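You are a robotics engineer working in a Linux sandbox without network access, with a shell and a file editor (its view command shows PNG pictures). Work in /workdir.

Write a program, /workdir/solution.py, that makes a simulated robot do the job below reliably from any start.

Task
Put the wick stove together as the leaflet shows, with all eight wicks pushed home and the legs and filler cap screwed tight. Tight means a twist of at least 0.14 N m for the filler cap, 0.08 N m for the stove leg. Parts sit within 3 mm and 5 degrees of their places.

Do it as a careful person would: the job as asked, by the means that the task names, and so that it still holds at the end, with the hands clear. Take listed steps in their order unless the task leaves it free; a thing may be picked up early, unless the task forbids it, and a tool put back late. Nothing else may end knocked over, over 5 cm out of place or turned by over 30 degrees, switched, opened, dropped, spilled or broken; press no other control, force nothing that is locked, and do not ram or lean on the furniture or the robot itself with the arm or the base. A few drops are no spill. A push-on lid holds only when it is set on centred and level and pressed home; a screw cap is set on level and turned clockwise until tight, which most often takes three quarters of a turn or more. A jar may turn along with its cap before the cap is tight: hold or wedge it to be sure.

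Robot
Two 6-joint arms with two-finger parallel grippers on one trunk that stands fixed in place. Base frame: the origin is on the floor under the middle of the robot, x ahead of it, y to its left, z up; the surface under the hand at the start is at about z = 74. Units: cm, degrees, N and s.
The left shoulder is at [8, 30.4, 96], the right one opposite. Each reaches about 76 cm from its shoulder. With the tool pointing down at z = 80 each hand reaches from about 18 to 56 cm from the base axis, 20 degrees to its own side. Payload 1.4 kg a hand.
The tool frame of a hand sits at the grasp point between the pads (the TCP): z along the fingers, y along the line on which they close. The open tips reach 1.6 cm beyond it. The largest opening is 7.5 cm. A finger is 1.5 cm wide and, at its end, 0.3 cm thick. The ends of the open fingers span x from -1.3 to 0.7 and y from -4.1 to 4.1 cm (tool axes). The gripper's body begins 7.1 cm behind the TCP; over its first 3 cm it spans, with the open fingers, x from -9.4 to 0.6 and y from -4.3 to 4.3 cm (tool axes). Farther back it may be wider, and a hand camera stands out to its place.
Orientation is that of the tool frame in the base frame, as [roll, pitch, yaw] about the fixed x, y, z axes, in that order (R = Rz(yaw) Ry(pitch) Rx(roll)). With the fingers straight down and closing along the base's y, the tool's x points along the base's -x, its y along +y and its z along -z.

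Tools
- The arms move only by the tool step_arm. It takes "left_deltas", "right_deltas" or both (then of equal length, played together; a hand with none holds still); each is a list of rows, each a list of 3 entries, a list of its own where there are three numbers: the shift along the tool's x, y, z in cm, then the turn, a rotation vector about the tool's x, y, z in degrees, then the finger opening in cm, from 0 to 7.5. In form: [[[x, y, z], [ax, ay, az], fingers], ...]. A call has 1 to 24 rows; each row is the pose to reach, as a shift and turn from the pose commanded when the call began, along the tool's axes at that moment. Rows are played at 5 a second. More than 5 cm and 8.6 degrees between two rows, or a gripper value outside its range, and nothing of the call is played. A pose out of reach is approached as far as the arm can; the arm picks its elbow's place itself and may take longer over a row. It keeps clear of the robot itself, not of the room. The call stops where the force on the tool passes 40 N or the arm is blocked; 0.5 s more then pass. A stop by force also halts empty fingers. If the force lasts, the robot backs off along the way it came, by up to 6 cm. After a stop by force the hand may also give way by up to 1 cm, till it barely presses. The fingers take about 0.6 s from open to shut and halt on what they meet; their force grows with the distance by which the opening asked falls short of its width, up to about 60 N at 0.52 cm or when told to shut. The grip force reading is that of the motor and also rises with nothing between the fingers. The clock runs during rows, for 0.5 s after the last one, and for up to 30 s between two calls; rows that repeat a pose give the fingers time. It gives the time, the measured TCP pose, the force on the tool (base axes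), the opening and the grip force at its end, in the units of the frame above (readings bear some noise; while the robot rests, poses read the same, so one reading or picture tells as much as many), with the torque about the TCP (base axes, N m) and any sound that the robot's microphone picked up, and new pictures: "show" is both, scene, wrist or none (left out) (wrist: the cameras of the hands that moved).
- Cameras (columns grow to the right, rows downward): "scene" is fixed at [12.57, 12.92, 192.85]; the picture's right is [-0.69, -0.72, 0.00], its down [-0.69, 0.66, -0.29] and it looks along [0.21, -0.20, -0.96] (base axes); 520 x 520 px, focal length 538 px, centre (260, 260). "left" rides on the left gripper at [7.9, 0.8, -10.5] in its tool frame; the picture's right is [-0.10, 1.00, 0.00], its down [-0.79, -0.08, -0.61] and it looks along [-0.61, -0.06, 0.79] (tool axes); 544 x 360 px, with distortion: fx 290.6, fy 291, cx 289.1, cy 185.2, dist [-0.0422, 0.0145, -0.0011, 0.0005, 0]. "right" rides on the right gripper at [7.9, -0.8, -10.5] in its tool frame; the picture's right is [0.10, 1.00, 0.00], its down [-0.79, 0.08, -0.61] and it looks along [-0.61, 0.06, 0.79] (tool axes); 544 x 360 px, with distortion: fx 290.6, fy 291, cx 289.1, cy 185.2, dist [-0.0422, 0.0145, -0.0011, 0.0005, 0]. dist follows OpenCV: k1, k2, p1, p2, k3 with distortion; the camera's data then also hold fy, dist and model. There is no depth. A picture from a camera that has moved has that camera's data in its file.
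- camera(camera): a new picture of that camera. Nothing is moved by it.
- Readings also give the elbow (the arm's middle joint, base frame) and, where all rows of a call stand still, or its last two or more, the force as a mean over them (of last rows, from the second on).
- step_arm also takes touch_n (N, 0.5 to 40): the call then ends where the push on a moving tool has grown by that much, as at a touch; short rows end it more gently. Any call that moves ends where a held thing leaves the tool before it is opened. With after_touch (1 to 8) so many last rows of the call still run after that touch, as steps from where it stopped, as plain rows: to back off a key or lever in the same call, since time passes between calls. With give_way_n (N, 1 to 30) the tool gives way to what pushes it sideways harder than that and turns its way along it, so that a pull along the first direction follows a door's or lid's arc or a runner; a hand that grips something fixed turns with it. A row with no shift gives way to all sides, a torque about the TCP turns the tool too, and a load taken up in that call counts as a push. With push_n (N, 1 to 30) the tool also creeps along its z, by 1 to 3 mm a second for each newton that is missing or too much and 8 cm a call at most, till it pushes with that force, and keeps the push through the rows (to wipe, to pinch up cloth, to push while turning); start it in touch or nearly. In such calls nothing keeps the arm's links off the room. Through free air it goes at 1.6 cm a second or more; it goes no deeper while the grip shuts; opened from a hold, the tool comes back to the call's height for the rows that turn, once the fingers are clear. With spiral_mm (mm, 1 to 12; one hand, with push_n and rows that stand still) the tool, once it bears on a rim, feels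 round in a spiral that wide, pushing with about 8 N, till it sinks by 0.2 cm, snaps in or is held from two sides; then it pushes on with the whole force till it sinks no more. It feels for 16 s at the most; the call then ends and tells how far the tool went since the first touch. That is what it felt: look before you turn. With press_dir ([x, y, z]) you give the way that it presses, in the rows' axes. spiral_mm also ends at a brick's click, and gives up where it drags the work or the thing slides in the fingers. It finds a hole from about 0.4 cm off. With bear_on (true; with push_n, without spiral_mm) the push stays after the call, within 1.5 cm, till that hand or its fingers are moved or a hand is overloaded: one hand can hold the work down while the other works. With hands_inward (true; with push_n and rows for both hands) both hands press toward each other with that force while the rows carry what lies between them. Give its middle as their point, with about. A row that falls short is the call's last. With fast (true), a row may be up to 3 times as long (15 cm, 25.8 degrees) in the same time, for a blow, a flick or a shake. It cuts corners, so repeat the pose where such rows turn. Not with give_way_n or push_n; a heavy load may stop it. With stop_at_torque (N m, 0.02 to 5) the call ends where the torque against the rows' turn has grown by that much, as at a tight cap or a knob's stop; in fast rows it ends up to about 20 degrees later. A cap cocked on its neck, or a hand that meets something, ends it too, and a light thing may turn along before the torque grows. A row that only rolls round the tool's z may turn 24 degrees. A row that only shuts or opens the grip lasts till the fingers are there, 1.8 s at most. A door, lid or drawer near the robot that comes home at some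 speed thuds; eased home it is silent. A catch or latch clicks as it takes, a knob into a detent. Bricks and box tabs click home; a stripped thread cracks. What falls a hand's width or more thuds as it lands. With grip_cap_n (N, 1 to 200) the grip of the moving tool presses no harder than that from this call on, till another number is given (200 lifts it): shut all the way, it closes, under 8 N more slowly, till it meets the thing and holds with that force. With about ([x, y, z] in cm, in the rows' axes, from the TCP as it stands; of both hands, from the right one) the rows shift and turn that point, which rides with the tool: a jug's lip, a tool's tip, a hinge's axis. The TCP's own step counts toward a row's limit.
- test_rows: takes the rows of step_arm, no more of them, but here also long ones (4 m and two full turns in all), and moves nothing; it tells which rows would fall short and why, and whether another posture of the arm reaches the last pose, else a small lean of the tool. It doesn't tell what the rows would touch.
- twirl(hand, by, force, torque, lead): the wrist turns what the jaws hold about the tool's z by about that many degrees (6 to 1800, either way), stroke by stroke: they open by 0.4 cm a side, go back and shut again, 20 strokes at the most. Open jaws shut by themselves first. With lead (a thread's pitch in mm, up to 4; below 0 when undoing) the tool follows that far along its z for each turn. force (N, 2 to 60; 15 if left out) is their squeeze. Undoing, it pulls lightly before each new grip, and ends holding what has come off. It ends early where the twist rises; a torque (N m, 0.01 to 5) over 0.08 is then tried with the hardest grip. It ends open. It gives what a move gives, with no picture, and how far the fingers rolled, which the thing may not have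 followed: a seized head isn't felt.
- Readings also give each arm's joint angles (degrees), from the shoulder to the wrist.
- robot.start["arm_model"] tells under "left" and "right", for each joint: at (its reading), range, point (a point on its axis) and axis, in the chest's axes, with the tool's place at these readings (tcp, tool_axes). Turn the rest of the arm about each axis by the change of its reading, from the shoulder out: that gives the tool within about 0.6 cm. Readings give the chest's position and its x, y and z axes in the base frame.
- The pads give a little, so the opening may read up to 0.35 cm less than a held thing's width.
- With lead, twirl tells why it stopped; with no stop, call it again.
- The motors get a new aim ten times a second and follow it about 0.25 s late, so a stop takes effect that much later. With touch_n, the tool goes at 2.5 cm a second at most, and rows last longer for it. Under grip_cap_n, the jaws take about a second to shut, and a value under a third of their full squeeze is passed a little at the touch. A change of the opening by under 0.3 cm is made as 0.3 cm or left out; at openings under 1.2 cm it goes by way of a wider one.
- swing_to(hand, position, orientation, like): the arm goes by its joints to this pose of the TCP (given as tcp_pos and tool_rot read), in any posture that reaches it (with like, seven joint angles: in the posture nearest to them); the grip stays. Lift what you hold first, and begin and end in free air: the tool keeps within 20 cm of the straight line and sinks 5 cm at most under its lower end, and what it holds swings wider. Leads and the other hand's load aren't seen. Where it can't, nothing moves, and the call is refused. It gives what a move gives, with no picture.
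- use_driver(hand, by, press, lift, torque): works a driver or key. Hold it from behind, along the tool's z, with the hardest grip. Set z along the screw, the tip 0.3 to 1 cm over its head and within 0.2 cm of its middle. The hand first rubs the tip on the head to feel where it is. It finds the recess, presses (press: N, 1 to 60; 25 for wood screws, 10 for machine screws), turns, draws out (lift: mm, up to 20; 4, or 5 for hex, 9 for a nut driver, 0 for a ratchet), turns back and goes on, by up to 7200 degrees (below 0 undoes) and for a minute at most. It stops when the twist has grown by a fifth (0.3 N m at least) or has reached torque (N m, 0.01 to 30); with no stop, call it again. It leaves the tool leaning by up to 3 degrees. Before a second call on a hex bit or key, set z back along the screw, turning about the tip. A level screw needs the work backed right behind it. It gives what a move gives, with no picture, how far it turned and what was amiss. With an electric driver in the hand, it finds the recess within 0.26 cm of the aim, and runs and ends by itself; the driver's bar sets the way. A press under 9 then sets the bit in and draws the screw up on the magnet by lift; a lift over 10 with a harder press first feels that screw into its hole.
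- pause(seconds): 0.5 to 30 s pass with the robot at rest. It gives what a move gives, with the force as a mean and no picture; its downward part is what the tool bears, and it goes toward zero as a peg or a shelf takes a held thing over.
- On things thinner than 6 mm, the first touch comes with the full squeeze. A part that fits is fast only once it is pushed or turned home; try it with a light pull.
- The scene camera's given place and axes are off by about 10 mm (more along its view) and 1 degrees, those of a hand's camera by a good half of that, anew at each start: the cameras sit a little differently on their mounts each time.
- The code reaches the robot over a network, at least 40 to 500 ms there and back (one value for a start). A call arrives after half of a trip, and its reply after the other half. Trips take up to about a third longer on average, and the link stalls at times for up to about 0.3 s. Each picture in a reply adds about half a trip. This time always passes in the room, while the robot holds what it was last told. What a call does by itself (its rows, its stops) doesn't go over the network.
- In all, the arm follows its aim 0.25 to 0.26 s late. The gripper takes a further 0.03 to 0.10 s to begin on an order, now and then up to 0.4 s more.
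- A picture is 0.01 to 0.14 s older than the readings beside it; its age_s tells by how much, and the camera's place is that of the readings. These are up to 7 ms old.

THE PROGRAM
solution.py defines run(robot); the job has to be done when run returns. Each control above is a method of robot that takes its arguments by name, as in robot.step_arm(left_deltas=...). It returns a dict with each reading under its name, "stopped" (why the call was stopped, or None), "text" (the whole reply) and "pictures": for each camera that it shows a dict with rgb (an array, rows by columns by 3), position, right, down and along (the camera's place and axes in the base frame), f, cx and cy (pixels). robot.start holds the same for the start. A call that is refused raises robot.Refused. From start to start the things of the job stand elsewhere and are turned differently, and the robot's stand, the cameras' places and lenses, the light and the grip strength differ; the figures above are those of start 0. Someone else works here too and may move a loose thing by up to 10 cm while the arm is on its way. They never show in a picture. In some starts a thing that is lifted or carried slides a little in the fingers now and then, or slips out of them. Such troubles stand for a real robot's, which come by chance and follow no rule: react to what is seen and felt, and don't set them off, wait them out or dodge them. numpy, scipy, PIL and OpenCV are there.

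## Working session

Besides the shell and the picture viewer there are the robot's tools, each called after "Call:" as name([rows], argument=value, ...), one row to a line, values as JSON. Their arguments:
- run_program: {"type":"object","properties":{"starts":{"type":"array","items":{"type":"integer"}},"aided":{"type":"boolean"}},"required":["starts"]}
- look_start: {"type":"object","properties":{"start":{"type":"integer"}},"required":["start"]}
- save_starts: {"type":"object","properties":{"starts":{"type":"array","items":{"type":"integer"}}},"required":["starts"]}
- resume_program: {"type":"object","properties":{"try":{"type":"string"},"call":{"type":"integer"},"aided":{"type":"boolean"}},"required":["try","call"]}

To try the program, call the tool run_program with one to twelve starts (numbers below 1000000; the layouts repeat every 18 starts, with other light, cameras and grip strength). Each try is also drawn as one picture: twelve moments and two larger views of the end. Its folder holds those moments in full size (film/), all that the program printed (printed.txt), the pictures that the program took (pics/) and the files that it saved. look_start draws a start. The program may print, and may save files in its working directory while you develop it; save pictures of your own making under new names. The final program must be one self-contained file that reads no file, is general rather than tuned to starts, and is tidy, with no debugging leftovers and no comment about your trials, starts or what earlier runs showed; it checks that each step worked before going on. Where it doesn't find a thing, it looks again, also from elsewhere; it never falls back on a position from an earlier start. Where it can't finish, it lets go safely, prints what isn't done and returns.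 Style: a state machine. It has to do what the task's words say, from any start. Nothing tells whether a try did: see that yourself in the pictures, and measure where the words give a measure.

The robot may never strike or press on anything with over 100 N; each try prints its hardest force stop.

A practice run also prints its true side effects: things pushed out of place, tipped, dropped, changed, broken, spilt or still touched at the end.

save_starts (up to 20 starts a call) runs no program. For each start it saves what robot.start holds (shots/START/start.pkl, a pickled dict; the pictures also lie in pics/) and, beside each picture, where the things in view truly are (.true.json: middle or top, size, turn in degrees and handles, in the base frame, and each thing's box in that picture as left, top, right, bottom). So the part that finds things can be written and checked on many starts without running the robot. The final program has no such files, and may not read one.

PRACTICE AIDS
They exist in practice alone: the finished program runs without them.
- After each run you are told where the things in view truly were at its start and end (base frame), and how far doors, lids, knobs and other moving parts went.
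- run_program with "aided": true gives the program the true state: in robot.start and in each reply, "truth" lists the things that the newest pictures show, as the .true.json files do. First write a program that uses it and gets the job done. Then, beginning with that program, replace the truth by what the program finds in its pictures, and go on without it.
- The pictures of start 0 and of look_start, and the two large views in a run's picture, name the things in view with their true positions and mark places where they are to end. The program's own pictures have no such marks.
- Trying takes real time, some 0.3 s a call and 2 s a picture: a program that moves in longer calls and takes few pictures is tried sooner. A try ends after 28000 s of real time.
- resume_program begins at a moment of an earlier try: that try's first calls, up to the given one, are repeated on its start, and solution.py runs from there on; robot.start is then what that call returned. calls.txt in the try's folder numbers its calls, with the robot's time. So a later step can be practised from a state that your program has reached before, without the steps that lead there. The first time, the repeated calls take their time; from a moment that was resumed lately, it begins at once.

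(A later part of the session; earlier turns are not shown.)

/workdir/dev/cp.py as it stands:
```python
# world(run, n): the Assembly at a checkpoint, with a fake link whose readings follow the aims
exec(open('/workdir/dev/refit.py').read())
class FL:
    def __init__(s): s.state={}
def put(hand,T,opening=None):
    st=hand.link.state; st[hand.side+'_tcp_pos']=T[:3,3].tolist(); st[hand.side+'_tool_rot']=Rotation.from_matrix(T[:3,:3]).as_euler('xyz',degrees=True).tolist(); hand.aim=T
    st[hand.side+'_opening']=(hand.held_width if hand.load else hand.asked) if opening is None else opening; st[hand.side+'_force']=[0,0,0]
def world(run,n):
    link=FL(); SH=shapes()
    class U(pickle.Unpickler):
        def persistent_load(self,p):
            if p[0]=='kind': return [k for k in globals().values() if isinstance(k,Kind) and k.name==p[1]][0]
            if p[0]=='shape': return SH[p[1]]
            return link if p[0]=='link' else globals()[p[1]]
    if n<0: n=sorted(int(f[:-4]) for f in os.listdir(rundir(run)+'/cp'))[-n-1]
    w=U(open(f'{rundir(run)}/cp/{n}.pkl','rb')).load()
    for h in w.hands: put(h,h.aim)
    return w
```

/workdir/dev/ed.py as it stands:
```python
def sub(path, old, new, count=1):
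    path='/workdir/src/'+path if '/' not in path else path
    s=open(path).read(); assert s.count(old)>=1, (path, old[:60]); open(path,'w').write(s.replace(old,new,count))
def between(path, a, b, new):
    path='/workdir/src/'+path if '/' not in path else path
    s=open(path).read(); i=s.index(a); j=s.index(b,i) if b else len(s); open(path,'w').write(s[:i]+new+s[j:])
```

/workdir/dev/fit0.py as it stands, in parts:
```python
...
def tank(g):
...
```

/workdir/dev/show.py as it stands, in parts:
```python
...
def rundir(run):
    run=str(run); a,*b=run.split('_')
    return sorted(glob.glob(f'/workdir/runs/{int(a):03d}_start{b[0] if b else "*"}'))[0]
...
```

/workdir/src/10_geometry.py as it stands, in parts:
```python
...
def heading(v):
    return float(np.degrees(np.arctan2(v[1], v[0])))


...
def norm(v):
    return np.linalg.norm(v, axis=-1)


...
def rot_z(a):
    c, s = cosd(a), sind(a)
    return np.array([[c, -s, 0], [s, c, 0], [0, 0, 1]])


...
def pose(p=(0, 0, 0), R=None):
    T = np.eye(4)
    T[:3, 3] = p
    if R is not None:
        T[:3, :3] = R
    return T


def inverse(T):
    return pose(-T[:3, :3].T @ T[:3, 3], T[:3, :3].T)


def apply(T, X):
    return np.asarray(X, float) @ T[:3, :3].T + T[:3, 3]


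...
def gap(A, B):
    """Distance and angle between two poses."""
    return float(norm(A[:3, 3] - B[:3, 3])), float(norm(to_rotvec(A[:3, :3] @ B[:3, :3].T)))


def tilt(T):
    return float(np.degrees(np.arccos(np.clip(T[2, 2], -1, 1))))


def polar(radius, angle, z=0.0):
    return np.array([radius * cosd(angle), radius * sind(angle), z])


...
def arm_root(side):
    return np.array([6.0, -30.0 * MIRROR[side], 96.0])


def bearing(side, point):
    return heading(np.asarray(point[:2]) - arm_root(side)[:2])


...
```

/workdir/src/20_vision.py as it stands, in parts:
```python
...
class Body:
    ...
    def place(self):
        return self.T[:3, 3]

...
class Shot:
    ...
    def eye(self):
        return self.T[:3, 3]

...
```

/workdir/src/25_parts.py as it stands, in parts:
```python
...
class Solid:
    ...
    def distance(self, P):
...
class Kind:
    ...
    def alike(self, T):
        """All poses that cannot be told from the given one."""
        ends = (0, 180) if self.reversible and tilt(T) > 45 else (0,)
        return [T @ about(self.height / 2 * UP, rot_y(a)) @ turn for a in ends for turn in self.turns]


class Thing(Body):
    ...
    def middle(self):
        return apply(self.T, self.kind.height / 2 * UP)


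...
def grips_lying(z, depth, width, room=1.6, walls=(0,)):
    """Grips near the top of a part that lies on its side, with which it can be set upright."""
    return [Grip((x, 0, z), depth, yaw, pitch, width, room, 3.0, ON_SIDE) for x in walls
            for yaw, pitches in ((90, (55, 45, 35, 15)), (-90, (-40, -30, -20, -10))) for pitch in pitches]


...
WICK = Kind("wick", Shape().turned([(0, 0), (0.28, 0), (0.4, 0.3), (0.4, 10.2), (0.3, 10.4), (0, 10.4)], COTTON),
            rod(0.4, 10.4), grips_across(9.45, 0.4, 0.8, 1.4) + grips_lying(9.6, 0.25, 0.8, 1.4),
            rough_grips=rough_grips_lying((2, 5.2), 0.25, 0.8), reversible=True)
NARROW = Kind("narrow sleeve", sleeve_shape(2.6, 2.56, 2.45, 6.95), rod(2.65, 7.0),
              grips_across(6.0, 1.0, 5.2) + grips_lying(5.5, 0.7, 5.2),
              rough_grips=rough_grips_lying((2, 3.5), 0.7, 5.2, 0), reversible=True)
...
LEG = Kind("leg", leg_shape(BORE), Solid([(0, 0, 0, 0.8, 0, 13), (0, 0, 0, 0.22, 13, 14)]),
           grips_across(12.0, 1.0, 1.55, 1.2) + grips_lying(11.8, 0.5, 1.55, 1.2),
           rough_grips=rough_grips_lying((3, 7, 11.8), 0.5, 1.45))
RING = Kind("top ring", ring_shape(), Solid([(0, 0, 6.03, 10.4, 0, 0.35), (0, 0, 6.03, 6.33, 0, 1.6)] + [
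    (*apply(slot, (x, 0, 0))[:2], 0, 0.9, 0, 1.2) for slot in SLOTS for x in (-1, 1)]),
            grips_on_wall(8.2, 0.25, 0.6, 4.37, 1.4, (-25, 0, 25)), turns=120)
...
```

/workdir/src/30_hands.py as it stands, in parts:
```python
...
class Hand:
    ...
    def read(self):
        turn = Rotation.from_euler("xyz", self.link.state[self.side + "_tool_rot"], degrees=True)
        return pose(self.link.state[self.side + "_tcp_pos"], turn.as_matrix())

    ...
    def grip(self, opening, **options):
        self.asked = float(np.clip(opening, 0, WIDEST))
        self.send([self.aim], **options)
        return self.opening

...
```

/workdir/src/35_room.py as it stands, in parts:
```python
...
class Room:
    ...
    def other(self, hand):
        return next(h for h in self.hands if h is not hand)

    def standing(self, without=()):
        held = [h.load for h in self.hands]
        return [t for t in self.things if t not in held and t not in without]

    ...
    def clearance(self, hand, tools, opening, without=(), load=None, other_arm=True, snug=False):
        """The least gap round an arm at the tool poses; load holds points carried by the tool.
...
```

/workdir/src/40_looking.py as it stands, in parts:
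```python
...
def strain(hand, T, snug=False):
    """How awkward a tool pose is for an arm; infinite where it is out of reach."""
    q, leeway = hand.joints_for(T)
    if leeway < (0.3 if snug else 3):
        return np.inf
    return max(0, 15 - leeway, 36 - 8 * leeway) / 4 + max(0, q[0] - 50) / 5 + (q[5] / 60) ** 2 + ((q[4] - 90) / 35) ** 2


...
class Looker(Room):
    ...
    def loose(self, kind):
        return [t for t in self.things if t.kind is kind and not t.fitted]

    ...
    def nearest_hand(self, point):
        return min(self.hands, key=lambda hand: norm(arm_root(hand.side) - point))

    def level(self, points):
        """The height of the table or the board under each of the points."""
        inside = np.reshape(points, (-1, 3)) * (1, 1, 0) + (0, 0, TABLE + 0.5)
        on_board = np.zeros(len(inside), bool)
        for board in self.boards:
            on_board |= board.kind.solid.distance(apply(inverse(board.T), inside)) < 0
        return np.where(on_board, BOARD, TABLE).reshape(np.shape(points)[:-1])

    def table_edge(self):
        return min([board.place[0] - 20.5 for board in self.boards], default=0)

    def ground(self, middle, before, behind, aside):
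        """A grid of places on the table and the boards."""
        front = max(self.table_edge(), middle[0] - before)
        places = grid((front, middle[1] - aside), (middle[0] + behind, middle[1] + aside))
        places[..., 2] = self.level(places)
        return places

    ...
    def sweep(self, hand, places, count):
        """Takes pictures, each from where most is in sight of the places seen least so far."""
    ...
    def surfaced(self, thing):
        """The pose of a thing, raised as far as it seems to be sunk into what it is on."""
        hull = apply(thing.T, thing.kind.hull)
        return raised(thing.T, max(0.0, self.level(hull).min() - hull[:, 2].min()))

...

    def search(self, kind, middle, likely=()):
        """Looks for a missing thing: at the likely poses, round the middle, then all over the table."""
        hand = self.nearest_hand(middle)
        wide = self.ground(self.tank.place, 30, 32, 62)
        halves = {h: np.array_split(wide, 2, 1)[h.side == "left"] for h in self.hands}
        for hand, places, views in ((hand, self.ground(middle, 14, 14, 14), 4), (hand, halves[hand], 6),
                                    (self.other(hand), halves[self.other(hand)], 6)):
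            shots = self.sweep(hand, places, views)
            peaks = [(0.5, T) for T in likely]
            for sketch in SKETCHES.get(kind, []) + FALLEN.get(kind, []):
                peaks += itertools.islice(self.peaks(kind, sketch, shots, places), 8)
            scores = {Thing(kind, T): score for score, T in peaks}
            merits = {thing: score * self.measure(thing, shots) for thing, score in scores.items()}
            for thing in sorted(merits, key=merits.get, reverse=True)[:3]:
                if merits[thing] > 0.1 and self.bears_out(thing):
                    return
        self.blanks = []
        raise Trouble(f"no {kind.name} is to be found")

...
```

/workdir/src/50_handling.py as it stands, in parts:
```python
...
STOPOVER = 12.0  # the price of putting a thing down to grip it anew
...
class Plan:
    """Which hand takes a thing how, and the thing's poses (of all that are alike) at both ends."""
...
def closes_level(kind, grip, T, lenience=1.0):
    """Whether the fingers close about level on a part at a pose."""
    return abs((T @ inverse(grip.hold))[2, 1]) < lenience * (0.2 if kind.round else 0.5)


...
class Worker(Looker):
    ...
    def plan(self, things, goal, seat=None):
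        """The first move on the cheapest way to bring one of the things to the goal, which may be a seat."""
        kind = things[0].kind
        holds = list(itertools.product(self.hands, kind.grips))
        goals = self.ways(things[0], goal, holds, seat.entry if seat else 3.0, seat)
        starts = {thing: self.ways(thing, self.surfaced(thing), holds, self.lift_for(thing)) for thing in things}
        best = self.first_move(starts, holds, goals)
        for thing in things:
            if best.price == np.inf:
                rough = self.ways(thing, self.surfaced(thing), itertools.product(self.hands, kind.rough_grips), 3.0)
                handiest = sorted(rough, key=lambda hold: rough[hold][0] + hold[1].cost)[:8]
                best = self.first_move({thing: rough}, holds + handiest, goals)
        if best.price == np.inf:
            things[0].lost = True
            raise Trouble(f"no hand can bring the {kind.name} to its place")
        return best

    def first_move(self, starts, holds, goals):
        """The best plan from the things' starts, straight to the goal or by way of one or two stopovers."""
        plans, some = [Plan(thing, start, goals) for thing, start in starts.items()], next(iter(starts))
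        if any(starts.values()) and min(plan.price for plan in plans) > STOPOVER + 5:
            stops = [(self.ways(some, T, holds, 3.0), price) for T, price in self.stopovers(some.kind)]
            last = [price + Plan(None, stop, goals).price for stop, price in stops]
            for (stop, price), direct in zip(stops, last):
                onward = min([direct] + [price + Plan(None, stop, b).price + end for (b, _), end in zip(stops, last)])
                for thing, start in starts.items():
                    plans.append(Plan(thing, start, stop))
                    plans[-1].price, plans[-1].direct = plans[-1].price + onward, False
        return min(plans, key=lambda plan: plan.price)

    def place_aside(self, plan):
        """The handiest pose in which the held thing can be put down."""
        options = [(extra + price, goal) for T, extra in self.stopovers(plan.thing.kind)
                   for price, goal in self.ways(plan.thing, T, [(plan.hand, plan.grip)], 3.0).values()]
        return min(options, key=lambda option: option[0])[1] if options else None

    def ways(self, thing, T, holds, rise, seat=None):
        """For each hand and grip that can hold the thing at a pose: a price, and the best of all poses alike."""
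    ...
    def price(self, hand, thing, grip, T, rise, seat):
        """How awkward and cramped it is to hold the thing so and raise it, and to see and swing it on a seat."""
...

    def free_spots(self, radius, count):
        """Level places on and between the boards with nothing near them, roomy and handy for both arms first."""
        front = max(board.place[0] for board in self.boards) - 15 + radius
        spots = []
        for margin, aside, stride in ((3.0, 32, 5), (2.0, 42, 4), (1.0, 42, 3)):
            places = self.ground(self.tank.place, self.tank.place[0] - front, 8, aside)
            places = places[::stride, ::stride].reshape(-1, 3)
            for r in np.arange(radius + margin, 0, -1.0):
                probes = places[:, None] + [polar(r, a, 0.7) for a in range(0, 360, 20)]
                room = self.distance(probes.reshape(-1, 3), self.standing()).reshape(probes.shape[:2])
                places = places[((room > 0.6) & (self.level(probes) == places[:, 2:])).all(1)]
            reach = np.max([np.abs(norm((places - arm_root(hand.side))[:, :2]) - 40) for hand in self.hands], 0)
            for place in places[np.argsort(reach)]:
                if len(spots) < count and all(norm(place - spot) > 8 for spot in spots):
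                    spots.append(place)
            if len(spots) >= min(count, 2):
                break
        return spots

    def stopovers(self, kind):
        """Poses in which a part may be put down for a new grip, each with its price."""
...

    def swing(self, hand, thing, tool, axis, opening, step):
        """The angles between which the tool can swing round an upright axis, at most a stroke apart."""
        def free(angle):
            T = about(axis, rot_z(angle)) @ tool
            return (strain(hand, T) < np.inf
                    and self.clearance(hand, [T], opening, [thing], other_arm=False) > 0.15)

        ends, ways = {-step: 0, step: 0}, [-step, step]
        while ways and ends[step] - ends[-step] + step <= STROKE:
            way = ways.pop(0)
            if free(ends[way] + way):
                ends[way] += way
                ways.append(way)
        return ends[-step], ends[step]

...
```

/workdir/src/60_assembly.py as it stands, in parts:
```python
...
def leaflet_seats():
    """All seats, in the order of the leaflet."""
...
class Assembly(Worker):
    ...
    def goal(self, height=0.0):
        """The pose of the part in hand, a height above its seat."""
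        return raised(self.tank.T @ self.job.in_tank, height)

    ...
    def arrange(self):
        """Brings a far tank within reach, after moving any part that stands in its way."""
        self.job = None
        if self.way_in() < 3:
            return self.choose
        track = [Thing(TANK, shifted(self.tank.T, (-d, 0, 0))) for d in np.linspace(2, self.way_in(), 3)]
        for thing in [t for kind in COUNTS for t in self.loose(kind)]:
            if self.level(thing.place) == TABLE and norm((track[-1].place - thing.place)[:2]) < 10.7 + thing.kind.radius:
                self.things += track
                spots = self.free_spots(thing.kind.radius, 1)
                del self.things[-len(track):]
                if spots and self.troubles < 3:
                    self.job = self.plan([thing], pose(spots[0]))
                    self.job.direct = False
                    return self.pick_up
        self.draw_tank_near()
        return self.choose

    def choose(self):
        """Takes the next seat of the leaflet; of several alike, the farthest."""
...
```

```bash
cd /workdir; cat dev/t_fall.py; cat dev/x7.py; cat > /tmp/p1.py <<'EOF'
exec(open('/workdir/dev/cp.py').read())
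w=world('36_70',401); t=w.loose(NARROW)[0]; print(t.middle,tilt(t.T),heading(t.T[:3,2]),w.tank.place)
for name,G in (('grips',NARROW.grips),('rough',NARROW.rough_grips),('wall',grips_lying(6.1,0.7,0.2,1.5,(-2.52,2.52)))):
    for g in G: g.rough=name!='grips'
    W=w.ways(t,w.surfaced(t),itertools.product(w.hands,G),3.0); print(name,len(W),sorted(round(v[0],1) for v in W.values())[:5])
    if not W:
        print('  best clearance',max((round(w.clearance(h,[P@g.T],g.opening,[t],other_arm=False,snug=True),2),h.side,round(g.opening,1)) for h in w.hands for g in G for P in NARROW.alike(t.T) if strain(h,P@g.T,True)<np.inf and closes_level(NARROW,g,P)))
EOF
python3 /tmp/p1.py
```

```text
# t_fall.py KIND tilt n : plans for a fallen part at random places near where it stood
exec(open('/workdir/dev/t_plan.py').read().split("if __name__")[0])
kind=globals()[sys.argv[1]]; tl=float(sys.argv[2]); rng=np.random.default_rng(3)
for s in range(int(sys.argv[3])):
    w=layout(s%18); w.things=[t for t in w.things if t.place[0]>18]; t0=time.time()
    while True:
        w.choose(); seat=w.seat
        if seat.kind is kind: break
        thing=w.loose(seat.kind)[0]; thing.T=w.tank.T@seat.T; thing.fitted=True; seat.thing=thing
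    thing=w.loose(kind)[0]; home=thing.place.copy()
    while True:
        p=home+[*rng.normal(0,6,2),0]; p[2]=w.level(p); thing.T=pose(p,rot_z(rng.uniform(0,360)))@kind.resting(tl)
        if w.distance(apply(thing.T,kind.hull),w.standing([thing])).min()>-.05 and p[0]>w.table_edge(): break
    txt=f'{s} {thing.middle[:2].round()} h{heading(thing.T[:3,2]):.0f} '
    for hop in range(4):
        try: p=w.plan([thing],w.tank.T@seat.T,seat)
        except Trouble: txt+='NONE'; break
        thing.T=p.goal; txt+=f"{p.hand.side[0]}{p.grip.tag}({p.price:.0f})"
        if p.direct: break
        txt+=f">t{tilt(p.goal):.0f}>"
    print(txt,'%.0fs'%(time.time()-t0),flush=True)
# after x4.py: DROPS={start:[kinds]} -> each thing of these kinds is dropped once after its lift (max 3); give_up skips the seat
START=int(re.findall(r'\d+',os.getcwd())[-1]) if (re:=__import__('re')) and re.findall(r'\d+',os.getcwd()) else -1
_carry=Assembly.carry; DROPPED=[]; _rng=np.random.default_rng(START+1)
def carry(self):
    k=self.seat.kind; key=round(float(self.hands[0].link.robot.start['left_tcp_pos'][0]),2)
    if k in DROPS.get(STARTS.get(key),DROPS.get('all',())) and self.seat not in DROPPED and sum(s.kind is k for s in DROPPED)<3:
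        DROPPED.append(self.seat); h=self.job.hand; rng=np.random.default_rng(int(key*100)+len(DROPPED))
        big=globals().get('TUMBLE',0)
        for _ in range(200):
            T=raised(about(h.tool[:3,3],from_rotvec(polar(rng.uniform(25,60 if k.height<3 else 40) if big else 12,rng.uniform(0,360))))@h.tool,rng.uniform(4,9) if big else 2.5)
            if strain(h,T)<9 and self.clearance(h,[T],4,load=apply(h.hold,k.hull))>1: break
        self.travel(h,T,1.0); note('   DROP',h.load.middle)
        h.grip(self.job.grip.opening); h.grip(0); h.check_load()
    return _carry(self)
Assembly.carry=carry
_give=Assembly.give_up
def give_up(self):
    if self.seat in DROPPED and self.troubles==PATIENCE+1:
        _give(self); note('!! TROUBLE SKIPPED'); self.seats=[s for s in self.seats if s is not self.seat and not (self.seat.kind is NARROW and s.kind is SPREADER)]; return self.choose
    return _give(self)
Assembly.give_up=give_up
_bears=Looker.bears_out
def _bo(self,thing):
    note('   CANDIDATE',thing.middle,round(tilt(thing.T))); r=_bears(self,thing)
    note('   BEARS',r,thing.middle,round(tilt(thing.T)),[(t['centre'],t.get('tilt')) for t in self.hands[0].link.state.get('truth',[]) if t['name']==TRUE[thing.kind.name] and t.get('tilt',0)>20]); return r
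Looker.bears_out=_bo
[36.3  -3.49 76.73] 90.5240783897628 -91.00872895108404 [38.1  10.66 74.  ]
grips 0 []
  best clearance (np.float64(-0.74), 'right', np.float64(6.8))
rough 22 [np.float64(0.8), np.float64(0.8), np.float64(1.5), np.float64(1.5), np.float64(1.6)]
wall 4 [np.float64(0.9), np.float64(1.7), np.float64(3.3), np.float64(10.2)]
```

```bash
cd /workdir; cat > /tmp/p1.py <<'EOF'
exec(open('/workdir/dev/cp.py').read())
w=world('36_70',401); t=w.loose(NARROW)[0]; seat=w.seat
holds=list(itertools.product(w.hands,NARROW.grips)); rough=w.ways(t,w.surfaced(t),itertools.product(w.hands,NARROW.rough_grips),3.0)
goals=w.ways(t,w.tank.T@seat.T,holds,seat.entry,seat)
name=lambda W:[h.side[0]+str((NARROW.grips+NARROW.rough_grips).index(g)) for h,g in W]
print('goals',name(goals)); print('rough',name(rough))
handiest=sorted(rough,key=lambda hold:rough[hold][0]+hold[1].cost)[:8]
for T,p in w.stopovers(NARROW): print(T[:3,3].round(),round(tilt(T)),round(heading(T[:3,2])),' '.join(name(w.ways(t,T,holds+handiest,3.0))))
EOF
python3 /tmp/p1.py; cat dev/t_plan.py | head -30
```

```text
goals ['l0', 'l1', 'l2', 'l3', 'l4', 'l5', 'l6', 'l7', 'l8', 'l13', 'l14', 'l15', 'l16', 'r5', 'r6', 'r7', 'r8', 'r13', 'r14', 'r15', 'r16']
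rough ['r20', 'r21', 'r22', 'r23', 'r24', 'r42', 'r43', 'r44', 'r45', 'r46', 'r57', 'r58', 'r59', 'r60', 'r61', 'r62', 'r75', 'r76', 'r77', 'r78', 'r79', 'r80']
[29. 27. 75.] 0 0 l0 l1 l2 l3 l4 l5 l6 l7 l8 l9 l10 l13 l14 r6 r7 r8 r13 r14
[ 31. -12.  75.] 0 0 l0 l1 l2 l3 l4 l5 l6 l7 l8 l9 l13 l14 r0 r1 r2 r3 r4 r5 r6 r7 r8 r9 r10 r13 r14
[ 39. -31.  75.] 0 0 r0 r1 r2 r3 r4 r5 r6 r7 r8 r9 r10 r11 r13 r14
[33. 43. 75.] 0 0 l0 l1 l2 l3 l4 l5 l6 l9 l10
[33. 52. 74.] 0 0 l0 l1 l2 l3 l4 l5 l6 l7 l8 l9 l10 l11 l13 l14
[28. 31. 78.] 90 -90 
[26. 30. 78.] 90 -45 l16
[25. 27. 78.] 90 0 l8 l14 l15 l16
[26. 25. 78.] 90 45 
exec(open('/workdir/dev/surv.py').read())
NAMES={'narrow pierced sleeve':NARROW,'flame spreader':SPREADER,'wide pierced sleeve':WIDE,'burner casing':CASING,'pan rest':REST}
K={k.name:k for k in globals().values() if isinstance(k,Kind)}
def layout(s):
    S=surv(s); w=Assembly(FL(S['start'])); w.things=[Thing(K[n],T) for n,T in pickle.load(open(f'/workdir/dev/lay{s}.pkl','rb'))]
    w.tank=w.things[0]; w.tank.fitted=True; w.boards=w.things[1:3]; w.rack=[t for t in w.things if t.kind is RACK][0]; w.leaflet=[t for t in w.things if t.kind is LEAFLET][0]
    tt=[t for t in S['all'] if t['name']=='stove tank'][0]; M=w.tank.T@inverse(pose((*tt['centre'][:2],74),rot_z(tt['yaw']+90)))
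    for t in S['all']:
        if t['name'] in NAMES:
            k=NAMES[t['name']]; c=apply(M,t['centre']); L=[x for x in w.things if x.kind is k]
            if min([norm(x.middle-c) for x in L],default=99)>2:
                if len(L)==COUNTS[k]: w.things.remove(L[-1])
                R=rot_z(t['yaw'])@(rot_x(90) if t['tilt']>60 else np.eye(3)); w.things.append(Thing(k,pose(c,R)@pose(-k.height/2*UP)))
    for t in w.loose(REST):
        if abs(wrap(tilt(t.T),90))<4:
            k=2 if tilt(t.T)<45 else 1; t.T=about(t.middle,turn_onto(t.T[:3,k]*np.sign(t.T[2,k]),UP))@t.T; t.T=raised(t.T,w.level(t.middle)-apply(t.T,REST.hull)[:,2].min())
    if w.missing(CAP): w.things.append(Thing(CAP,pose((22,47,74))))
    return w
if __name__=='__main__':
  for s in map(int,sys.argv[1:]):
    w=layout(s); out=[]; t0=time.time(); w.things=[t for t in w.things if t.place[0]>18]; w.draw_tank_near=lambda:0
    while w.arrange()!=w.choose: w.job.thing.T=w.job.goal; out.append(f'clear {w.job.thing.kind.name} {w.job.goal[:3,3]}')
    w.tank.T[0,3]-=w.way_in()*(w.way_in()>=3)
    while w.open_seats():
        w.choose(); seat=w.seat
        if not w.loose(seat.kind): seat.thing=1; continue
        txt=seat.kind.name.split()[-1][:3]+':'
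        for hop in range(4):
            things=sorted(w.loose(seat.kind),key=lambda t:norm(t.place-w.tank.place))[:3]; thing=things[0]
            try: p=w.plan(things,w.tank.T@seat.T,seat)
```

```bash
cd /workdir; cat > dev/t_fall.py <<'EOF'
# t_fall.py KIND n [first] : plan chains for a fallen (and rolled) part, in worlds from checkpoints
exec(open('/workdir/dev/cp.py').read())
DONE={'WICK':4,'NARROW':9,'SPREADER':10,'WIDE':11,'CASING':12,'LEG':14,'REST':18,'CAP':0}
RUNS=[f"{n}_{d.split('start')[-1]}" for n in (34,35,36) for d in sorted(glob.glob(f'/workdir/runs/{n:03d}_start*'))]
def staged(run,done):
    m=re.search(rf'== checkpoint (\d+) {done} done',open(rundir(run)+'/log.txt').read())
    return m and world(run,int(m[1]))
def fallen(name,case):
    kind=globals()[name]; rng=np.random.default_rng(case); w=None; k=case
    while not w: run=RUNS[k%len(RUNS)]; w=staged(run,DONE[name]); k+=7
    fresh=leaflet_seats()
    for a,b in zip(w.seats,fresh): b.thing=a.thing
    w.seats=fresh; w.choose(); thing=w.loose(kind)[0]; home=thing.place.copy()
    pts=np.array([polar(kind.radius,a,z) for a in range(0,360,15) for z in np.linspace(0,kind.height,2+int(kind.height))]) if kind.round else kind.hull
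    def ok(T): return w.distance(apply(T,pts),w.standing([thing])).min()>-.1 and T[0,3]>w.table_edge()+2
    def at(p,a): return pose((p[0],p[1],w.level(p)),rot_z(a))@kind.lying
    while True:
        p=home+rng.uniform(0,.8)*(w.tank.place-home)+[*rng.normal(0,5,2),0]; a=rng.uniform(0,360)
        if ok(at(p,a)): break
    d=0; far=rng.uniform(0,25)*kind.round; way=polar(.2*rng.choice([-1,1]),a)
    while d<far and ok(at(p+way,a)): p=p+way; d+=.2
    thing.T=at(p,a); return run,w,thing,d<far
if __name__=='__main__':
  cases=eval(sys.argv[2]); bad=[]; t00=time.time()
  for case in cases:
    run,w,thing,touch=fallen(sys.argv[1],case); seat=w.seat; t0=time.time()
    txt=f'{case} {run} {thing.middle[:2].round()} h{heading(thing.T[:3,2]):.0f}{"T" if touch else ""} '
    for hop in range(5):
        try: p=w.plan([thing],w.tank.T@seat.T,seat)
        except Trouble:
            n=len(w.ways(thing,thing.T,itertools.product(w.hands,[*thing.kind.grips,*thing.kind.rough_grips]),3.0)); txt+=f'NONE({n} grips)'; bad.append(case); break
        thing.T=p.goal; txt+=f"{p.hand.side[0]}{'R' if p.grip.rough else ''}({p.price:.0f})"
        if p.direct: break
        txt+=f">t{tilt(p.goal):.0f}>"
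    else: txt+='NONE(loop)'; bad.append(case)
    if 'NONE' in txt or len(sys.argv)>3: print(txt,'%.0fs'%(time.time()-t0),flush=True)
  print(sys.argv[1],'bad',bad,'of',len(cases),'%.0fs'%(time.time()-t00))
EOF
(for k in NARROW CASING; do python3 dev/t_fall.py $k 'range(24)'; done > /tmp/f0.txt 2>&1 &); (for k in WIDE LEG; do python3 dev/t_fall.py $k 'range(24)'; done > /tmp/f1.txt 2>&1 &) ; sleep 560; cat /tmp/f0.txt /tmp/f1.txt
```

```text
2 34_56 [33. -2.] h-36T NONE(0 grips) 10s
4 34_58 [18.  5.] h-105T NONE(0 grips) 8s
14 35_71 [60.  5.] h93T NONE(0 grips) 7s
21 36_77 [50. -9.] h33 NONE(0 grips) 8s
NARROW bad [2, 4, 14, 21] of 24 345s
1 34_55 [ 65. -15.] h104T NONE(0 grips) 4s
18 36_72 [ 56. -17.] h-60T NONE(0 grips) 4s
CASING bad [1, 18] of 24 91s
2 34_56 [50. -8.] h-57T NONE(0 grips) 5s
6 34_66 [ 76. -30.] h45T NONE(0 grips) 4s
8 35_101 [ 82. -25.] h62 NONE(0 grips) 4s
15 35_87 [64.  1.] h-74T NONE(0 grips) 4s
23 36_88 [ 53. -13.] h50T NONE(0 grips) 5s
WIDE bad [2, 6, 8, 15, 23] of 24 100s
4 34_58 [33. 29.] h-27T NONE(112 grips) 31s
8 35_101 [51. 44.] h3T NONE(89 grips) 24s
11 35_64 [29. 43.] h-43T NONE(196 grips) 32s
13 35_70 [24. 46.] h-89T NONE(132 grips) 31s
23 36_88 [29. 24.] h146T NONE(50 grips) 34s
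LEG bad [4, 8, 11, 13, 23] of 24 422s
```

```bash
cd /workdir; for d in runs/02[3467]_start* runs/03[03456]_start*; do if grep -q slipped $d/printed.txt 2>/dev/null && ! grep -q DROP $d/log.txt; then echo "${d#runs/} $(grep slipped $d/printed.txt | sed 's/: the /:/; s/ slipped.*//' | tr '\n' ',') $(tail -1 $d/printed.txt | cut -c1-28)"; fi; done; ls -d runs/02[3467]_start* runs/03[03456]_start* | wc -l
```

```text
023_start0 fetch:flame spreader, Not fitted: pan rest, pan re
023_start3 carry:casing, Not fitted: pan rest, pan re
024_start14 pick_up:leg, Not fitted: leg, top ring, p
024_start9 pick_up:leg, Not fitted: leg, leg, leg, t
027_start0 carry:pan rest,carry:pan rest, Not fitted: pan rest
027_start11 insert:wick, Not fitted: wick, narrow sle
027_start16 pick_up:pan rest, Not fitted: pan rest
027_start17 insert:wick, Not fitted: wick, wick, wick
027_start9 pick_up:pan rest, The stove is put together.
030_start27 pick_up:pan rest, Not fitted: pan rest, pan re
030_start29 carry:wide sleeve, Not fitted: wide sleeve, cas
030_start35 pick_up:leg, Not fitted: pan rest
033_start38 pick_up:pan rest, The stove is put together.
033_start43 carry:casing, The stove is put together.
035_start87 stop_over:leg, Not fitted: leg, leg, top ri
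036_start70 carry:narrow sleeve, Not fitted: narrow sleeve, f
036_start72 carry:pan rest, Not fitted: pan rest
036_start77 carry:casing,pick_up:leg,carry:pan rest,stop_over:pan rest, The stove is put together.
66
```

```bash
cd /workdir; sed -n 18,125p src/10_geometry.py | grep -v '^$'; grep -n -A5 "^def grid" src/20_vision.py; cat dev/t_rests.py | head -30
```

```text
# ---------------------------------------------------------------------------------------------
# Poses
# ---------------------------------------------------------------------------------------------
UP = np.array([0.0, 0.0, 1.0])
TABLE = 74.0
BOARD = 75.0
def sind(a):
    return np.sin(np.radians(a))
def cosd(a):
    return np.cos(np.radians(a))
def heading(v):
    return float(np.degrees(np.arctan2(v[1], v[0])))
def wrap(angle, period=360.0):
    return (angle + period / 2) % period - period / 2
def norm(v):
    return np.linalg.norm(v, axis=-1)
def unit(v):
    v = np.asarray(v, float)
    return v / np.maximum(norm(v), 1e-9)[..., None]
def rot_x(a):
    c, s = cosd(a), sind(a)
    return np.array([[1, 0, 0], [0, c, -s], [0, s, c]])
def rot_y(a):
    c, s = cosd(a), sind(a)
    return np.array([[c, 0, s], [0, 1, 0], [-s, 0, c]])
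def rot_z(a):
    c, s = cosd(a), sind(a)
    return np.array([[c, -s, 0], [s, c, 0], [0, 0, 1]])
def from_rotvec(w):
    return cv2.Rodrigues(np.radians(np.asarray(w, float)))[0]
def to_rotvec(R):
    return Rotation.from_matrix(R[:3, :3]).as_rotvec(degrees=True)
def turn_onto(a, b):
    """The smallest rotation that takes direction a to direction b."""
    axis = np.cross(a, b)
    return from_rotvec(unit(axis) * np.degrees(np.arctan2(norm(axis), np.dot(a, b))))
def pose(p=(0, 0, 0), R=None):
    T = np.eye(4)
    T[:3, 3] = p
    if R is not None:
        T[:3, :3] = R
    return T
def inverse(T):
    return pose(-T[:3, :3].T @ T[:3, 3], T[:3, :3].T)
def apply(T, X):
    return np.asarray(X, float) @ T[:3, :3].T + T[:3, 3]
def about(point, R):
    """The motion that turns by R about a point."""
    point = np.asarray(point, float)
    return pose(point - R @ point, R)
def shifted(T, by):
    return pose(by) @ T
def raised(T, by):
    return shifted(T, by * UP)
def between(A, B, share):
    turn = to_rotvec(B[:3, :3] @ A[:3, :3].T)
    return pose(A[:3, 3] + share * (B[:3, 3] - A[:3, 3]), from_rotvec(share * turn) @ A[:3, :3])
def gap(A, B):
    """Distance and angle between two poses."""
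    return float(norm(A[:3, 3] - B[:3, 3])), float(norm(to_rotvec(A[:3, :3] @ B[:3, :3].T)))
def tilt(T):
    return float(np.degrees(np.arccos(np.clip(T[2, 2], -1, 1))))
def polar(radius, angle, z=0.0):
437:def grid(low, high):
438-    x, y = (np.arange(a, b, SCAN_STEP) for a, b in zip(low[:2], high[:2]))
439-    return np.stack(np.meshgrid(x, y, [TABLE], indexing="ij"), -1)[:, :, 0]
440-
441-
442-class Cover:
# offline plans for the rests of each layout, from the newest "0 done" checkpoint
exec(open('/workdir/dev/cp.py').read())
def first_cp(layout):
    for d in sorted(glob.glob('/workdir/runs/*_start*'),reverse=True):
        s=int(d.split('start')[-1])
        if s%18==layout and os.path.exists(d+'/log.txt'):
            m=re.search(r'== checkpoint (\d+) 0 done',open(d+'/log.txt').read())
            if m: return world(f"{int(os.path.basename(d)[:3])}_{s}",int(m[1]))
def built(layout):
    w=first_cp(layout); w.seats=leaflet_seats(); w.failures=[]
    for seat in w.seats:
        if seat.kind is not REST:
            L=w.loose(seat.kind) or [Thing(seat.kind,np.eye(4))]; t=L[0]; t.T=w.tank.T@seat.T; t.fitted=True; seat.thing=t
    return w
def describe(w,p):
    tools=[drawn_back(p.start@p.grip.T,h) for h in (0.5,1.5,3)]
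    room=w.clearance(p.hand,tools,p.grip.opening,[p.thing],other_arm=False,snug=p.grip.rough)
    return f"{p.hand.side[0]}{p.grip.tag}{'*' if p.grip.rough else ''}"+(f'w{p.grip.width}' if p.grip.rough else '')+(f'[c{room:.2f} l{p.hand.joints_for(tools[0])[1]:.0f}]' if room<.5 or p.hand.joints_for(tools[0])[1]<5 else '')
if __name__=='__main__':
  for s in map(int,sys.argv[1:]):
    w=built(s); out=[]; t0=time.time()
    while w.open_seats():
        w.choose(); seat=w.seat
        if not w.loose(REST): break
        txt=''
        for hop in range(4):
            things=sorted(w.loose(REST),key=lambda t:norm(t.place-w.tank.place))[:3]; thing=things[0]
            try: p=w.plan(things,w.tank.T@seat.T,seat)
            except Trouble: txt+=f'NONE{thing.middle[:2].round().astype(int)}t{tilt(thing.T):.0f}'; break
            thing=p.thing; txt+='(%.0f,%.0f)'%tuple(thing.middle[:2])+describe(w,p); thing.T=p.goal
```

```bash
cd /workdir; cp -r src bak/src_run036; python3 dev/t_rests.py $(seq 0 17) > /tmp/rests_old.txt 2>&1 &
sleep 8; cd /workdir; cat > /tmp/e.py <<'EOF'
exec(open('/workdir/dev/ed.py').read())
between('50_handling.py','    def free_spots(self','    def swing(self','''    def free_spots(self, thing, count, hands, posture=np.eye(4)):
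        """Level poses for a thing with nothing else near it, roomy and handy for the hands first.

        The thing has the posture as seen along the first hand's line of reach.
        """
        kind, others, spots = thing.kind, self.standing([thing] * bool(tilt(thing.T) > 45)), []
        half = max(0.0, kind.height - kind.radius) / 2 * posture[:3, 2] * (1, 1, 0)
        front = max(board.place[0] for board in self.boards) - 15 + kind.radius
        for margin, aside, stride in ((3.0, 32, 5), (2.0, 42, 4), (1.0, 42, 3), (0.0, 42, 3)):
            places = self.ground(self.tank.place, self.tank.place[0] - front, 8, aside)[::stride, ::stride]
            poses = np.array([pose(place, rot_z(bearing(hands[0].side, place))) for place in places.reshape(-1, 3)])
            for r in np.arange(kind.radius + margin, 0, -1.0):
                for middle in np.linspace(-half, half, 1 + int(1.5 * norm(half))):
                    ring = middle + [polar(r, a, 0.7) for a in range(0, 360, 20)]
                    probes = poses[:, None, :3, 3] + ring @ poses[:, :3, :3].transpose(0, 2, 1)
                    room = self.distance(probes.reshape(-1, 3), others).reshape(probes.shape[:2])
                    poses = poses[((room > 0.6) & (self.level(probes) == poses[:, 2, 3:])).all(1)]
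            reach = np.max([np.abs(norm(poses[:, :2, 3] - arm_root(hand.side)[:2]) - 40) for hand in hands], 0)
            for T in poses[np.argsort(reach)]:
                if len(spots) < count and all(gap(T, spot)[0] > 8 for spot in spots):
                    spots.append(T)
            if len(spots) >= min(count, 2):
                break
        return [spot @ posture for spot in spots]

    def stopovers(self, thing):
        """Poses in which a part may be put down for a new grip, each with its price."""
        kind = thing.kind
        spots = self.free_spots(thing, 5, self.hands) if kind is not WICK else []
        stops = [(pose(T[:3, 3], rot_z(a)), STOPOVER) for T in spots for a in range(0, 1 if kind.round else 180, 30)]
        if kind.rough_grips and any(tilt(other.T) > 45 for other in self.loose(kind)) or kind is WICK:
            for hand, turn in itertools.product(self.hands, range(0, 180 if kind.reversible else 360, 45)):
                spots = self.free_spots(thing, 3 if turn % 180 == 90 else 1, [hand], pose(R=rot_z(turn)) @ kind.lying)
                stops += [(T, 1.2 * STOPOVER) for T in spots]
        return stops

''')
sub('50_handling.py','self.stopovers(some.kind)','self.stopovers(some)')
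sub('50_handling.py','self.stopovers(plan.thing.kind)','self.stopovers(plan.thing)')
sub('60_assembly.py','spots = self.free_spots(thing.kind.radius, 1)','spots = self.free_spots(thing, 1, self.hands)')
sub('60_assembly.py','self.plan([thing], pose(spots[0]))','self.plan([thing], pose(spots[0][:3, 3]))')
EOF
cat dev/ed.py; python3 /tmp/e.py; grep -n "def swing" src/50_handling.py; python3 dev/t_fall.py LEG '[4,8,11,13,23]' v; cat > /tmp/p1.py <<'EOF'
exec(open('/workdir/dev/cp.py').read())
w=world('36_70',401); t=w.loose(NARROW)[0]; seat=w.seat
for hop in range(4):
    p=w.plan([t],w.tank.T@seat.T,seat); t.T=p.goal; print(p.hand.side,p.grip.rough,p.price,p.goal[:3,3],tilt(p.goal))
    if p.direct: break
EOF
python3 /tmp/p1.py
```

```text
def sub(path, old, new, count=1):
    path='/workdir/src/'+path if '/' not in path else path
    s=open(path).read(); assert s.count(old)>=1, (path, old[:60]); open(path,'w').write(s.replace(old,new,count))
def between(path, a, b, new):
    path='/workdir/src/'+path if '/' not in path else path
    s=open(path).read(); i=s.index(a); j=s.index(b,i) if b else len(s); open(path,'w').write(s[:i]+new+s[j:])
171:    def swing(self, hand, thing, tool, axis, opening, step):
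4 34_58 [33. 29.] h-27T lR(30)>t90>r(12) 35s
8 35_101 [51. 44.] h3T NONE(89 grips) 35s
11 35_64 [29. 43.] h-43T lR(32)>t90>r(12) 36s
13 35_70 [24. 46.] h-89T lR(43)>t90>r(22)>t0>r(1) 48s
23 36_88 [29. 24.] h146T lR(44)>t90>r(21)>t0>r(1) 50s
LEG bad [8] of 5 204s
right True 39.0428014272541 [30.89 -8.99 77.65] 90.00000000000001
right False 21.229125037592667 [38.1  10.66 81.5 ] 0.0
```

```bash
cd /workdir; cat > /tmp/e.py <<'EOF'
exec(open('/workdir/dev/ed.py').read())
sub('50_handling.py','self.standing([thing] * bool(tilt(thing.T) > 45)), []','self.standing([thing]), []')
sub('50_handling.py','''        plans, some = [Plan(thing, start, goals) for thing, start in starts.items()], next(iter(starts))
''','''        plans = [Plan(thing, start, goals) for thing, start in starts.items()]
        some = plans[0].thing if len(plans) == 1 else copy.copy(plans[0].thing)
''')
sub('50_handling.py','''    """Whether the fingers close about level on a part at a pose."""
    return abs((T @ inverse(grip.hold))[2, 1]) < lenience * (0.2 if kind.round else 0.5)
''','''    """Whether the fingers close level enough on a part at a pose; on a thin wall that matters least."""
    slope = 0.8 if grip.width < 0.5 else 0.2 if kind.round and not grip.rough else 0.52
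    return abs((T @ inverse(grip.hold))[2, 1]) < lenience * slope
''')
EOF
python3 /tmp/e.py; python3 dev/t_fall.py NARROW '[2,4,14,21]' v; python3 dev/t_fall.py CASING '[1,18]' v; python3 dev/t_fall.py WIDE '[2,6,8,15,23]' v; cat /tmp/rests_old.txt | cut -c1-200;  cat > /tmp/p2.py <<'EOF'
__name__='x'
exec(open('/workdir/dev/t_fall.py').read())
run,w,t,_=fallen('LEG',8); K=LEG
holds=list(itertools.product(w.hands,K.grips)); rough=w.ways(t,w.surfaced(t),itertools.product(w.hands,K.rough_grips),3.0)
name=lambda W:[h.side[0]+str((K.grips+K.rough_grips).index(g)) for h,g in W]
handiest=sorted(rough,key=lambda hold:rough[hold][0]+hold[1].cost)[:8]; print(name(handiest),t.middle,w.loose(RING)[0].place)
for T,p in w.stopovers(t): print(T[:3,3].round(),round(tilt(T)),round(heading(T[:3,2])),' '.join(name(w.ways(t,T,holds+handiest,3.0))))
EOF
python3 /tmp/p2.py | cut -c1-110
```

```text
2 34_56 [33. -2.] h-36T rR(35)>t90>l(8) 31s
4 34_58 [18.  5.] h-105T NONE(0 grips) 9s
14 35_71 [60.  5.] h93T lR(29)>t90>l(7) 23s
21 36_77 [50. -9.] h33 rR(44)>t90>l(13) 23s
NARROW bad [4] of 4 86s
1 34_55 [ 65. -15.] h104T l(18) 6s
18 36_72 [ 56. -17.] h-60T r(11) 4s
CASING bad [] of 2 10s
2 34_56 [50. -8.] h-57T l(17) 7s
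6 34_66 [ 76. -30.] h45T NONE(0 grips) 4s
8 35_101 [ 82. -25.] h62 NONE(0 grips) 4s
15 35_87 [64.  1.] h-74T l(14) 3s
23 36_88 [ 53. -13.] h50T r(19) 6s
WIDE bad [6, 8] of 5 25s
0 [43.  3.] (23,-38)r0e>(43,-17)l40e=5 | (22,-20)r0s10*w0.85[c0.74 l3]>(34,-17)r30e=3 30s
1 [48.  8.] (34,-40)r10e>(43,-14)l30e=2 | (61,-24)r30>(52,-14)r40e=4 | (63,-2)r45s-10*w0.85>(43,-14)l30e=3 31s
2 [39.  9.] (44,-38)r10>(37,-14)l20e=2 | (26,-12)r20[c0.43 l5]>(46,-23)r30e=3 | (62,-21)r25Ls-10*w3.0>(46,-23)r-40eL=12 35s
3 [48.  3.] (34,-44)r10>(42,-18)l40e=3 | (67,-30)r50e=8 | (35,-8)l45eL=15 10s
4 [42. 13.] (37,-4)l10e=2 | (36,-34)r40e=7 | (21,-20)r0*w0.85>(33,-8)l10e=2 23s
5 [41. 19.] (26,-18)l40e[c0.29 l9]=11 | (26,-8)r20[c1.08 l3]>(45,-10)l30e=4 | (61,-11)r55s20r30*w0.85[c2.34 l3]>(39,-3)l10e=2 26s
6 [46.  9.] (30,-10)l20e=5 | (50,-38)r10e>(43,-13)r40e=3 | (32,-32)r30e[c0.47 l4]=10 6s
7 [49.  9.] (37,-40)r10>(42,-13)l30e=2 | (45,-39)r10>(42,-13)r40e=4 | (37,-4)l15eL>(38,28)l-40eL=14 24s
8 [42. 21.] (33,-31)r10>(41,-2)l10e=1 | (28,-21)r0e>(41,-2)l20e=3 | (43,6)l10L*w3.03[c0.45 l36]>(41,-2)l45eL=10 44s
9 [48. -2.] (39,-47)r10>(43,-22)l40e=6 | (47,-49)r30e=3 | (30,-37)r0e>(43,-22)r20e=3 10s
10 [40.  8.] (24,-2)l20e=5 | (48,-39)r30e=3 | (19,-32)r15r30*w0.85[c0.26 l4]>(41,-14)r20e=4 18s
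11 [49.  7.] (34,-14)l30e=4 | (60,-27)r40e=3 | (51,-41)r40e=5 1s
12 [50.  2.] (53,-45)r10e>(53,-18)l50e=6 | (46,-47)r10e>(53,-18)r40e=3 | (73,-41)r-30eLs10*w4.4>(53,-18)r30e=4 17s
13 [44. 14.] (26,-21)r10>(37,-6)l20e=1 | (61,-22)r40e=3 | (25,-11)r5L*w3.03[c0.16 l2]>(37,-6)r-40eL=12 30s
14 [46. 14.] (50,-34)r10>(38,-9)l20e=1 | (42,-24)r40e=5 | (63,-18)r40e=7 9s
15 [45. 17.] (31,-8)l20e=5 | (31,-28)r50e=9 | (38,-29)r10>(43,-3)l10e=3 6s
16 [38. 10.] (25,-4)l10e[c0.34 l5]=8 | (38,-39)r30e=3 | (29,-40)r20e=6 1s
17 [49. 14.] (30,7)l20e=2 | (39,-9)r10e>(46,-7)r50e=5 | (64,-32)r30L*w3.03[c0.44 l20]>(43,-7)r-30eL=27 30s
['l150', 'l42', 'l153', 'l45', 'l39', 'l147', 'l156', 'l48'] [51.45 43.73 75.8 ] [61.25 33.54 76.22]
[ 46. -13.  75.] 0 0 l6 l7 l8 l11 l13 l14 l15 l16 r0 r1 r2 r3 r4 r5 r6 r7 r8 r9 r10 r11 r12 r13 r14 r15 r16
[ 55. -13.  75.] 0 0 l7 l8 l13 l14 l15 l16 r0 r1 r4 r5 r6 r7 r8 r9 r10 r11 r12 r13 r14 r15 r16
[ 46. -22.  75.] 0 0 l7 l8 l13 l14 l15 l16 r0 r1 r2 r3 r4 r5 r6 r7 r8 r9 r10 r11 r12 r13 r14 r15 r16
[43. 26. 75.] 0 0 l0 l1 l2 l3 l4 l5 l6 l7 l8 l9 l10 l11 l13 l14 l15 l16 r7 r8 r13 r14 r15 r16
[ 55. -22.  75.] 0 0 l15 l16 r0 r1 r2 r4 r5 r6 r7 r8 r9 r10 r11 r12 r13 r14 r15 r16
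[ 56. -13.  76.] 90 -137 r12
[ 46. -12.  76.] 90 -96 r10 r11 r12 r15 r16 l48
[ 46. -13.  76.] 90 -47 
[41. 41. 76.] 90 17 l150 l42 l153 l45 l39 l147 l156 l48
[ 49. -21.  76.] 90 -50 
[ 45. -14.  76.] 90 2 l48
[ 46. -23.  76.] 90 43 
[ 45. -25.  76.] 90 84 r16
[ 56. -23.  76.] 90 133 l10 l11 r10 r11 r12 r16
[55. 45. 76.] 90 -163 l10 l11 l12
[ 58. -32.  76.] 90 130 r12 r15
[ 59. -13.  76.] 90 -178 r11 r12
[ 51. -14.  76.] 90 -79 r11 r12 r14 r15 r16
[ 45. -16.  76.] 90 -32 
[ 45. -22.  76.] 90 11 
[ 50. -16.  76.] 90 18 
[ 44. -27.  76.] 90 57 
[ 54. -28.  76.] 90 101 r12 r15 r16
[ 57. -23.  76.] 90 148 l10 l11 r10 r11 r12
[ 59. -19.  76.] 90 -169 r10 r11 r12
[ 63. -12.  76.] 90 -162 r12
[ 52. -15.  76.] 90 -123 r12
```

```bash
cd /workdir; cat > /tmp/e.py <<'EOF'
exec(open('/workdir/dev/ed.py').read())
sub('50_handling.py','''                best = self.first_move({thing: rough}, holds + handiest, goals)
''','''                more = [(hand, grip) for _, grip in handiest for hand in self.hands]
                best = self.first_move({thing: rough}, holds + more, goals)
''')
between('40_looking.py','    def search(self','            shots = self.sweep(hand, places, views)','''    def search(self, kind, middle, likely=()):
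        """Looks for a missing thing: at the likely poses, round the middle, then all over the table."""
        strips = np.array_split(self.ground(self.tank.place - (0, 10, 0), 30, 32, 80), 4, 1)
        strips.sort(key=lambda strip: abs(strip[..., 1].mean() - middle[1]))
        for places in [self.ground(middle, 14, 14, 14), *strips]:
''')
sub('40_looking.py','''            shots = self.sweep(hand, places, views)
            peaks''','''            shots = self.sweep(self.nearest_hand(places.mean((0, 1))), places, 5)
            peaks''')
EOF
python3 /tmp/e.py; (python3 dev/t_rests.py $(seq 0 17) > /tmp/rests_new.txt 2>&1 &); python3 dev/t_fall.py LEG '[8]' v;  timeout 520 python3 dev/t_fall.py REST 'range(24)' v; cut -c1-170 /tmp/rests_new.txt
```

```text
8 35_101 [51. 44.] h3T lR(35)>t90>r(14) 35s
LEG bad [] of 1 35s
0 34_54 [32. -5.] h-84 rR(25)>t0>r(5) 22s
1 34_55 [61.  3.] h-108 rR(46)>t0>r(6) 12s
2 34_56 [38. -3.] h-70 r(42)>t90>r(13) 7s
3 34_57 [ 53. -26.] h120 r(30) 6s
4 34_58 [ 39. -15.] h-27 r(18) 8s
5 34_59 [ 60. -13.] h-74 rR(31)>t90>r(13) 15s
6 34_66 [ 72. -35.] h45 rR(71)>t90>r(47)>t90>r(22) 19s
7 34_67 [54. -5.] h-9 lR(32)>t90>r(12) 16s
8 35_101 [51. -9.] h44 rR(41)>t90>r(22) 21s
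9 35_60 [ 43. -12.] h-170 r(30)>t0>r(6) 7s
10 35_63 [ 43. -17.] h-36 rR(39)>t90>r(21) 21s
11 35_64 [ 54. -28.] h-80 r(37)>t90>r(12) 8s
12 35_68 [ 52. -12.] h-49 r(41)>t90>r(13) 9s
13 36_76 [21.  2.] h-170 lR(60)>t90>r(34)>t90>r(12) 25s
14 35_71 [41. -2.] h-140 l(35)>t90>l(13) 7s
15 36_87 [ 46. -11.] h-74 r(36)>t0>r(8) 7s
16 36_105 [45. -3.] h35 l(42)>t90>l(14) 8s
17 34_54 [32. -6.] h-31 rR(31)>t90>r(12) 26s
18 36_72 [23. -9.] h-60 rR(38)>t90>r(12) 21s
19 36_73 [63.  3.] h-68 NONE(0 grips) 13s
20 36_76 [32. -6.] h98 l(57)>t90>l(36)>t90>l(12) 18s
21 36_77 [43. -0.] h-58 r(13) 0s
22 36_87 [45. -4.] h-163 l(31)>t0>l(6) 7s
23 36_88 [ 39. -12.] h-49 r(11) 0s
REST bad [19] of 24 304s
0 [43.  3.] (23,-38)r0e>(43,-17)l40e=5 | (22,-20)r0s10*w0.85[c0.74 l3]>(34,-17)r30e=3 30s
1 [48.  8.] (34,-40)r10e>(43,-14)l30e=2 | (61,-24)r30>(52,-14)r40e=4 | (63,-2)r45s-10*w0.85>(43,-14)l30e=3 26s
2 [39.  9.] (44,-38)r10>(37,-14)l20e=2 | (26,-12)r20[c0.43 l5]>(46,-23)r30e=3 | (62,-21)r25Ls-10*w3.0>(37,-14)l45eL=13 29s
3 [48.  3.] (34,-44)r10>(42,-18)l40e=3 | (67,-30)r50e=8 | (35,-8)l45eL=15 8s
4 [42. 13.] (37,-4)l10e=2 | (36,-34)r40e=7 | (21,-20)r0*w0.85>(33,-8)l10e=2 19s
5 [41. 19.] (26,-18)l40e[c0.29 l9]=11 | (26,-8)r20[c1.08 l3]>(39,-3)l30e=4 | (61,-11)r55s20r30*w0.85[c2.34 l3]>(39,-3)l10e=2 23s
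6 [46.  9.] (30,-10)l20e=5 | (50,-38)r10e>(43,-13)r40e=3 | (32,-32)r30e[c0.47 l4]=10 6s
7 [49.  9.] (37,-40)r10>(42,-13)l30e=2 | (45,-39)r10>(42,-13)r40e=4 | (37,-4)l15eL>(39,35)l-40eL=18 31s
8 [42. 21.] (33,-31)r10>(41,-2)l10e=1 | (28,-21)r0e>(41,-2)l20e=3 | (43,6)l10L*w3.03[c0.45 l36]>(38,-7)l45eL=10 37s
9 [48. -2.] (39,-47)r10>(43,-22)l40e=6 | (47,-49)r30e=3 | (30,-37)r0e>(43,-22)r20e=3 8s
10 [40.  8.] (24,-2)l20e=5 | (48,-39)r30e=3 | (19,-32)r15r30*w0.85[c0.26 l4]>(41,-14)r20e=4 15s
11 [49.  7.] (34,-14)l30e=4 | (60,-27)r40e=3 | (51,-41)r40e=5 1s
12 [50.  2.] (53,-45)r10e>(53,-18)l50e=6 | (46,-47)r10e>(53,-18)r40e=3 | (73,-41)r-30eLs10*w4.4>(53,-18)r30e=4 17s
13 [44. 14.] (26,-21)r10>(37,-6)l20e=1 | (61,-22)r40e=3 | (25,-11)r5L*w3.03[c0.16 l2]>(38,-6)r-40eL=12 32s
14 [46. 14.] (50,-34)r10>(38,-9)l20e=1 | (42,-24)r40e=5 | (63,-18)r40e=7 8s
15 [45. 17.] (31,-8)l20e=5 | (31,-28)r50e=9 | (38,-29)r10>(43,-3)l10e=3 7s
16 [38. 10.] (25,-4)l10e[c0.34 l5]=8 | (38,-39)r30e=3 | (29,-40)r20e=6 1s
17 [49. 14.] (30,7)l20e=2 | (39,-9)r10e>(46,-7)r50e=5 | (64,-32)r30L*w3.03[c0.44 l20]>(43,-13)r-30eL=27 29s
```

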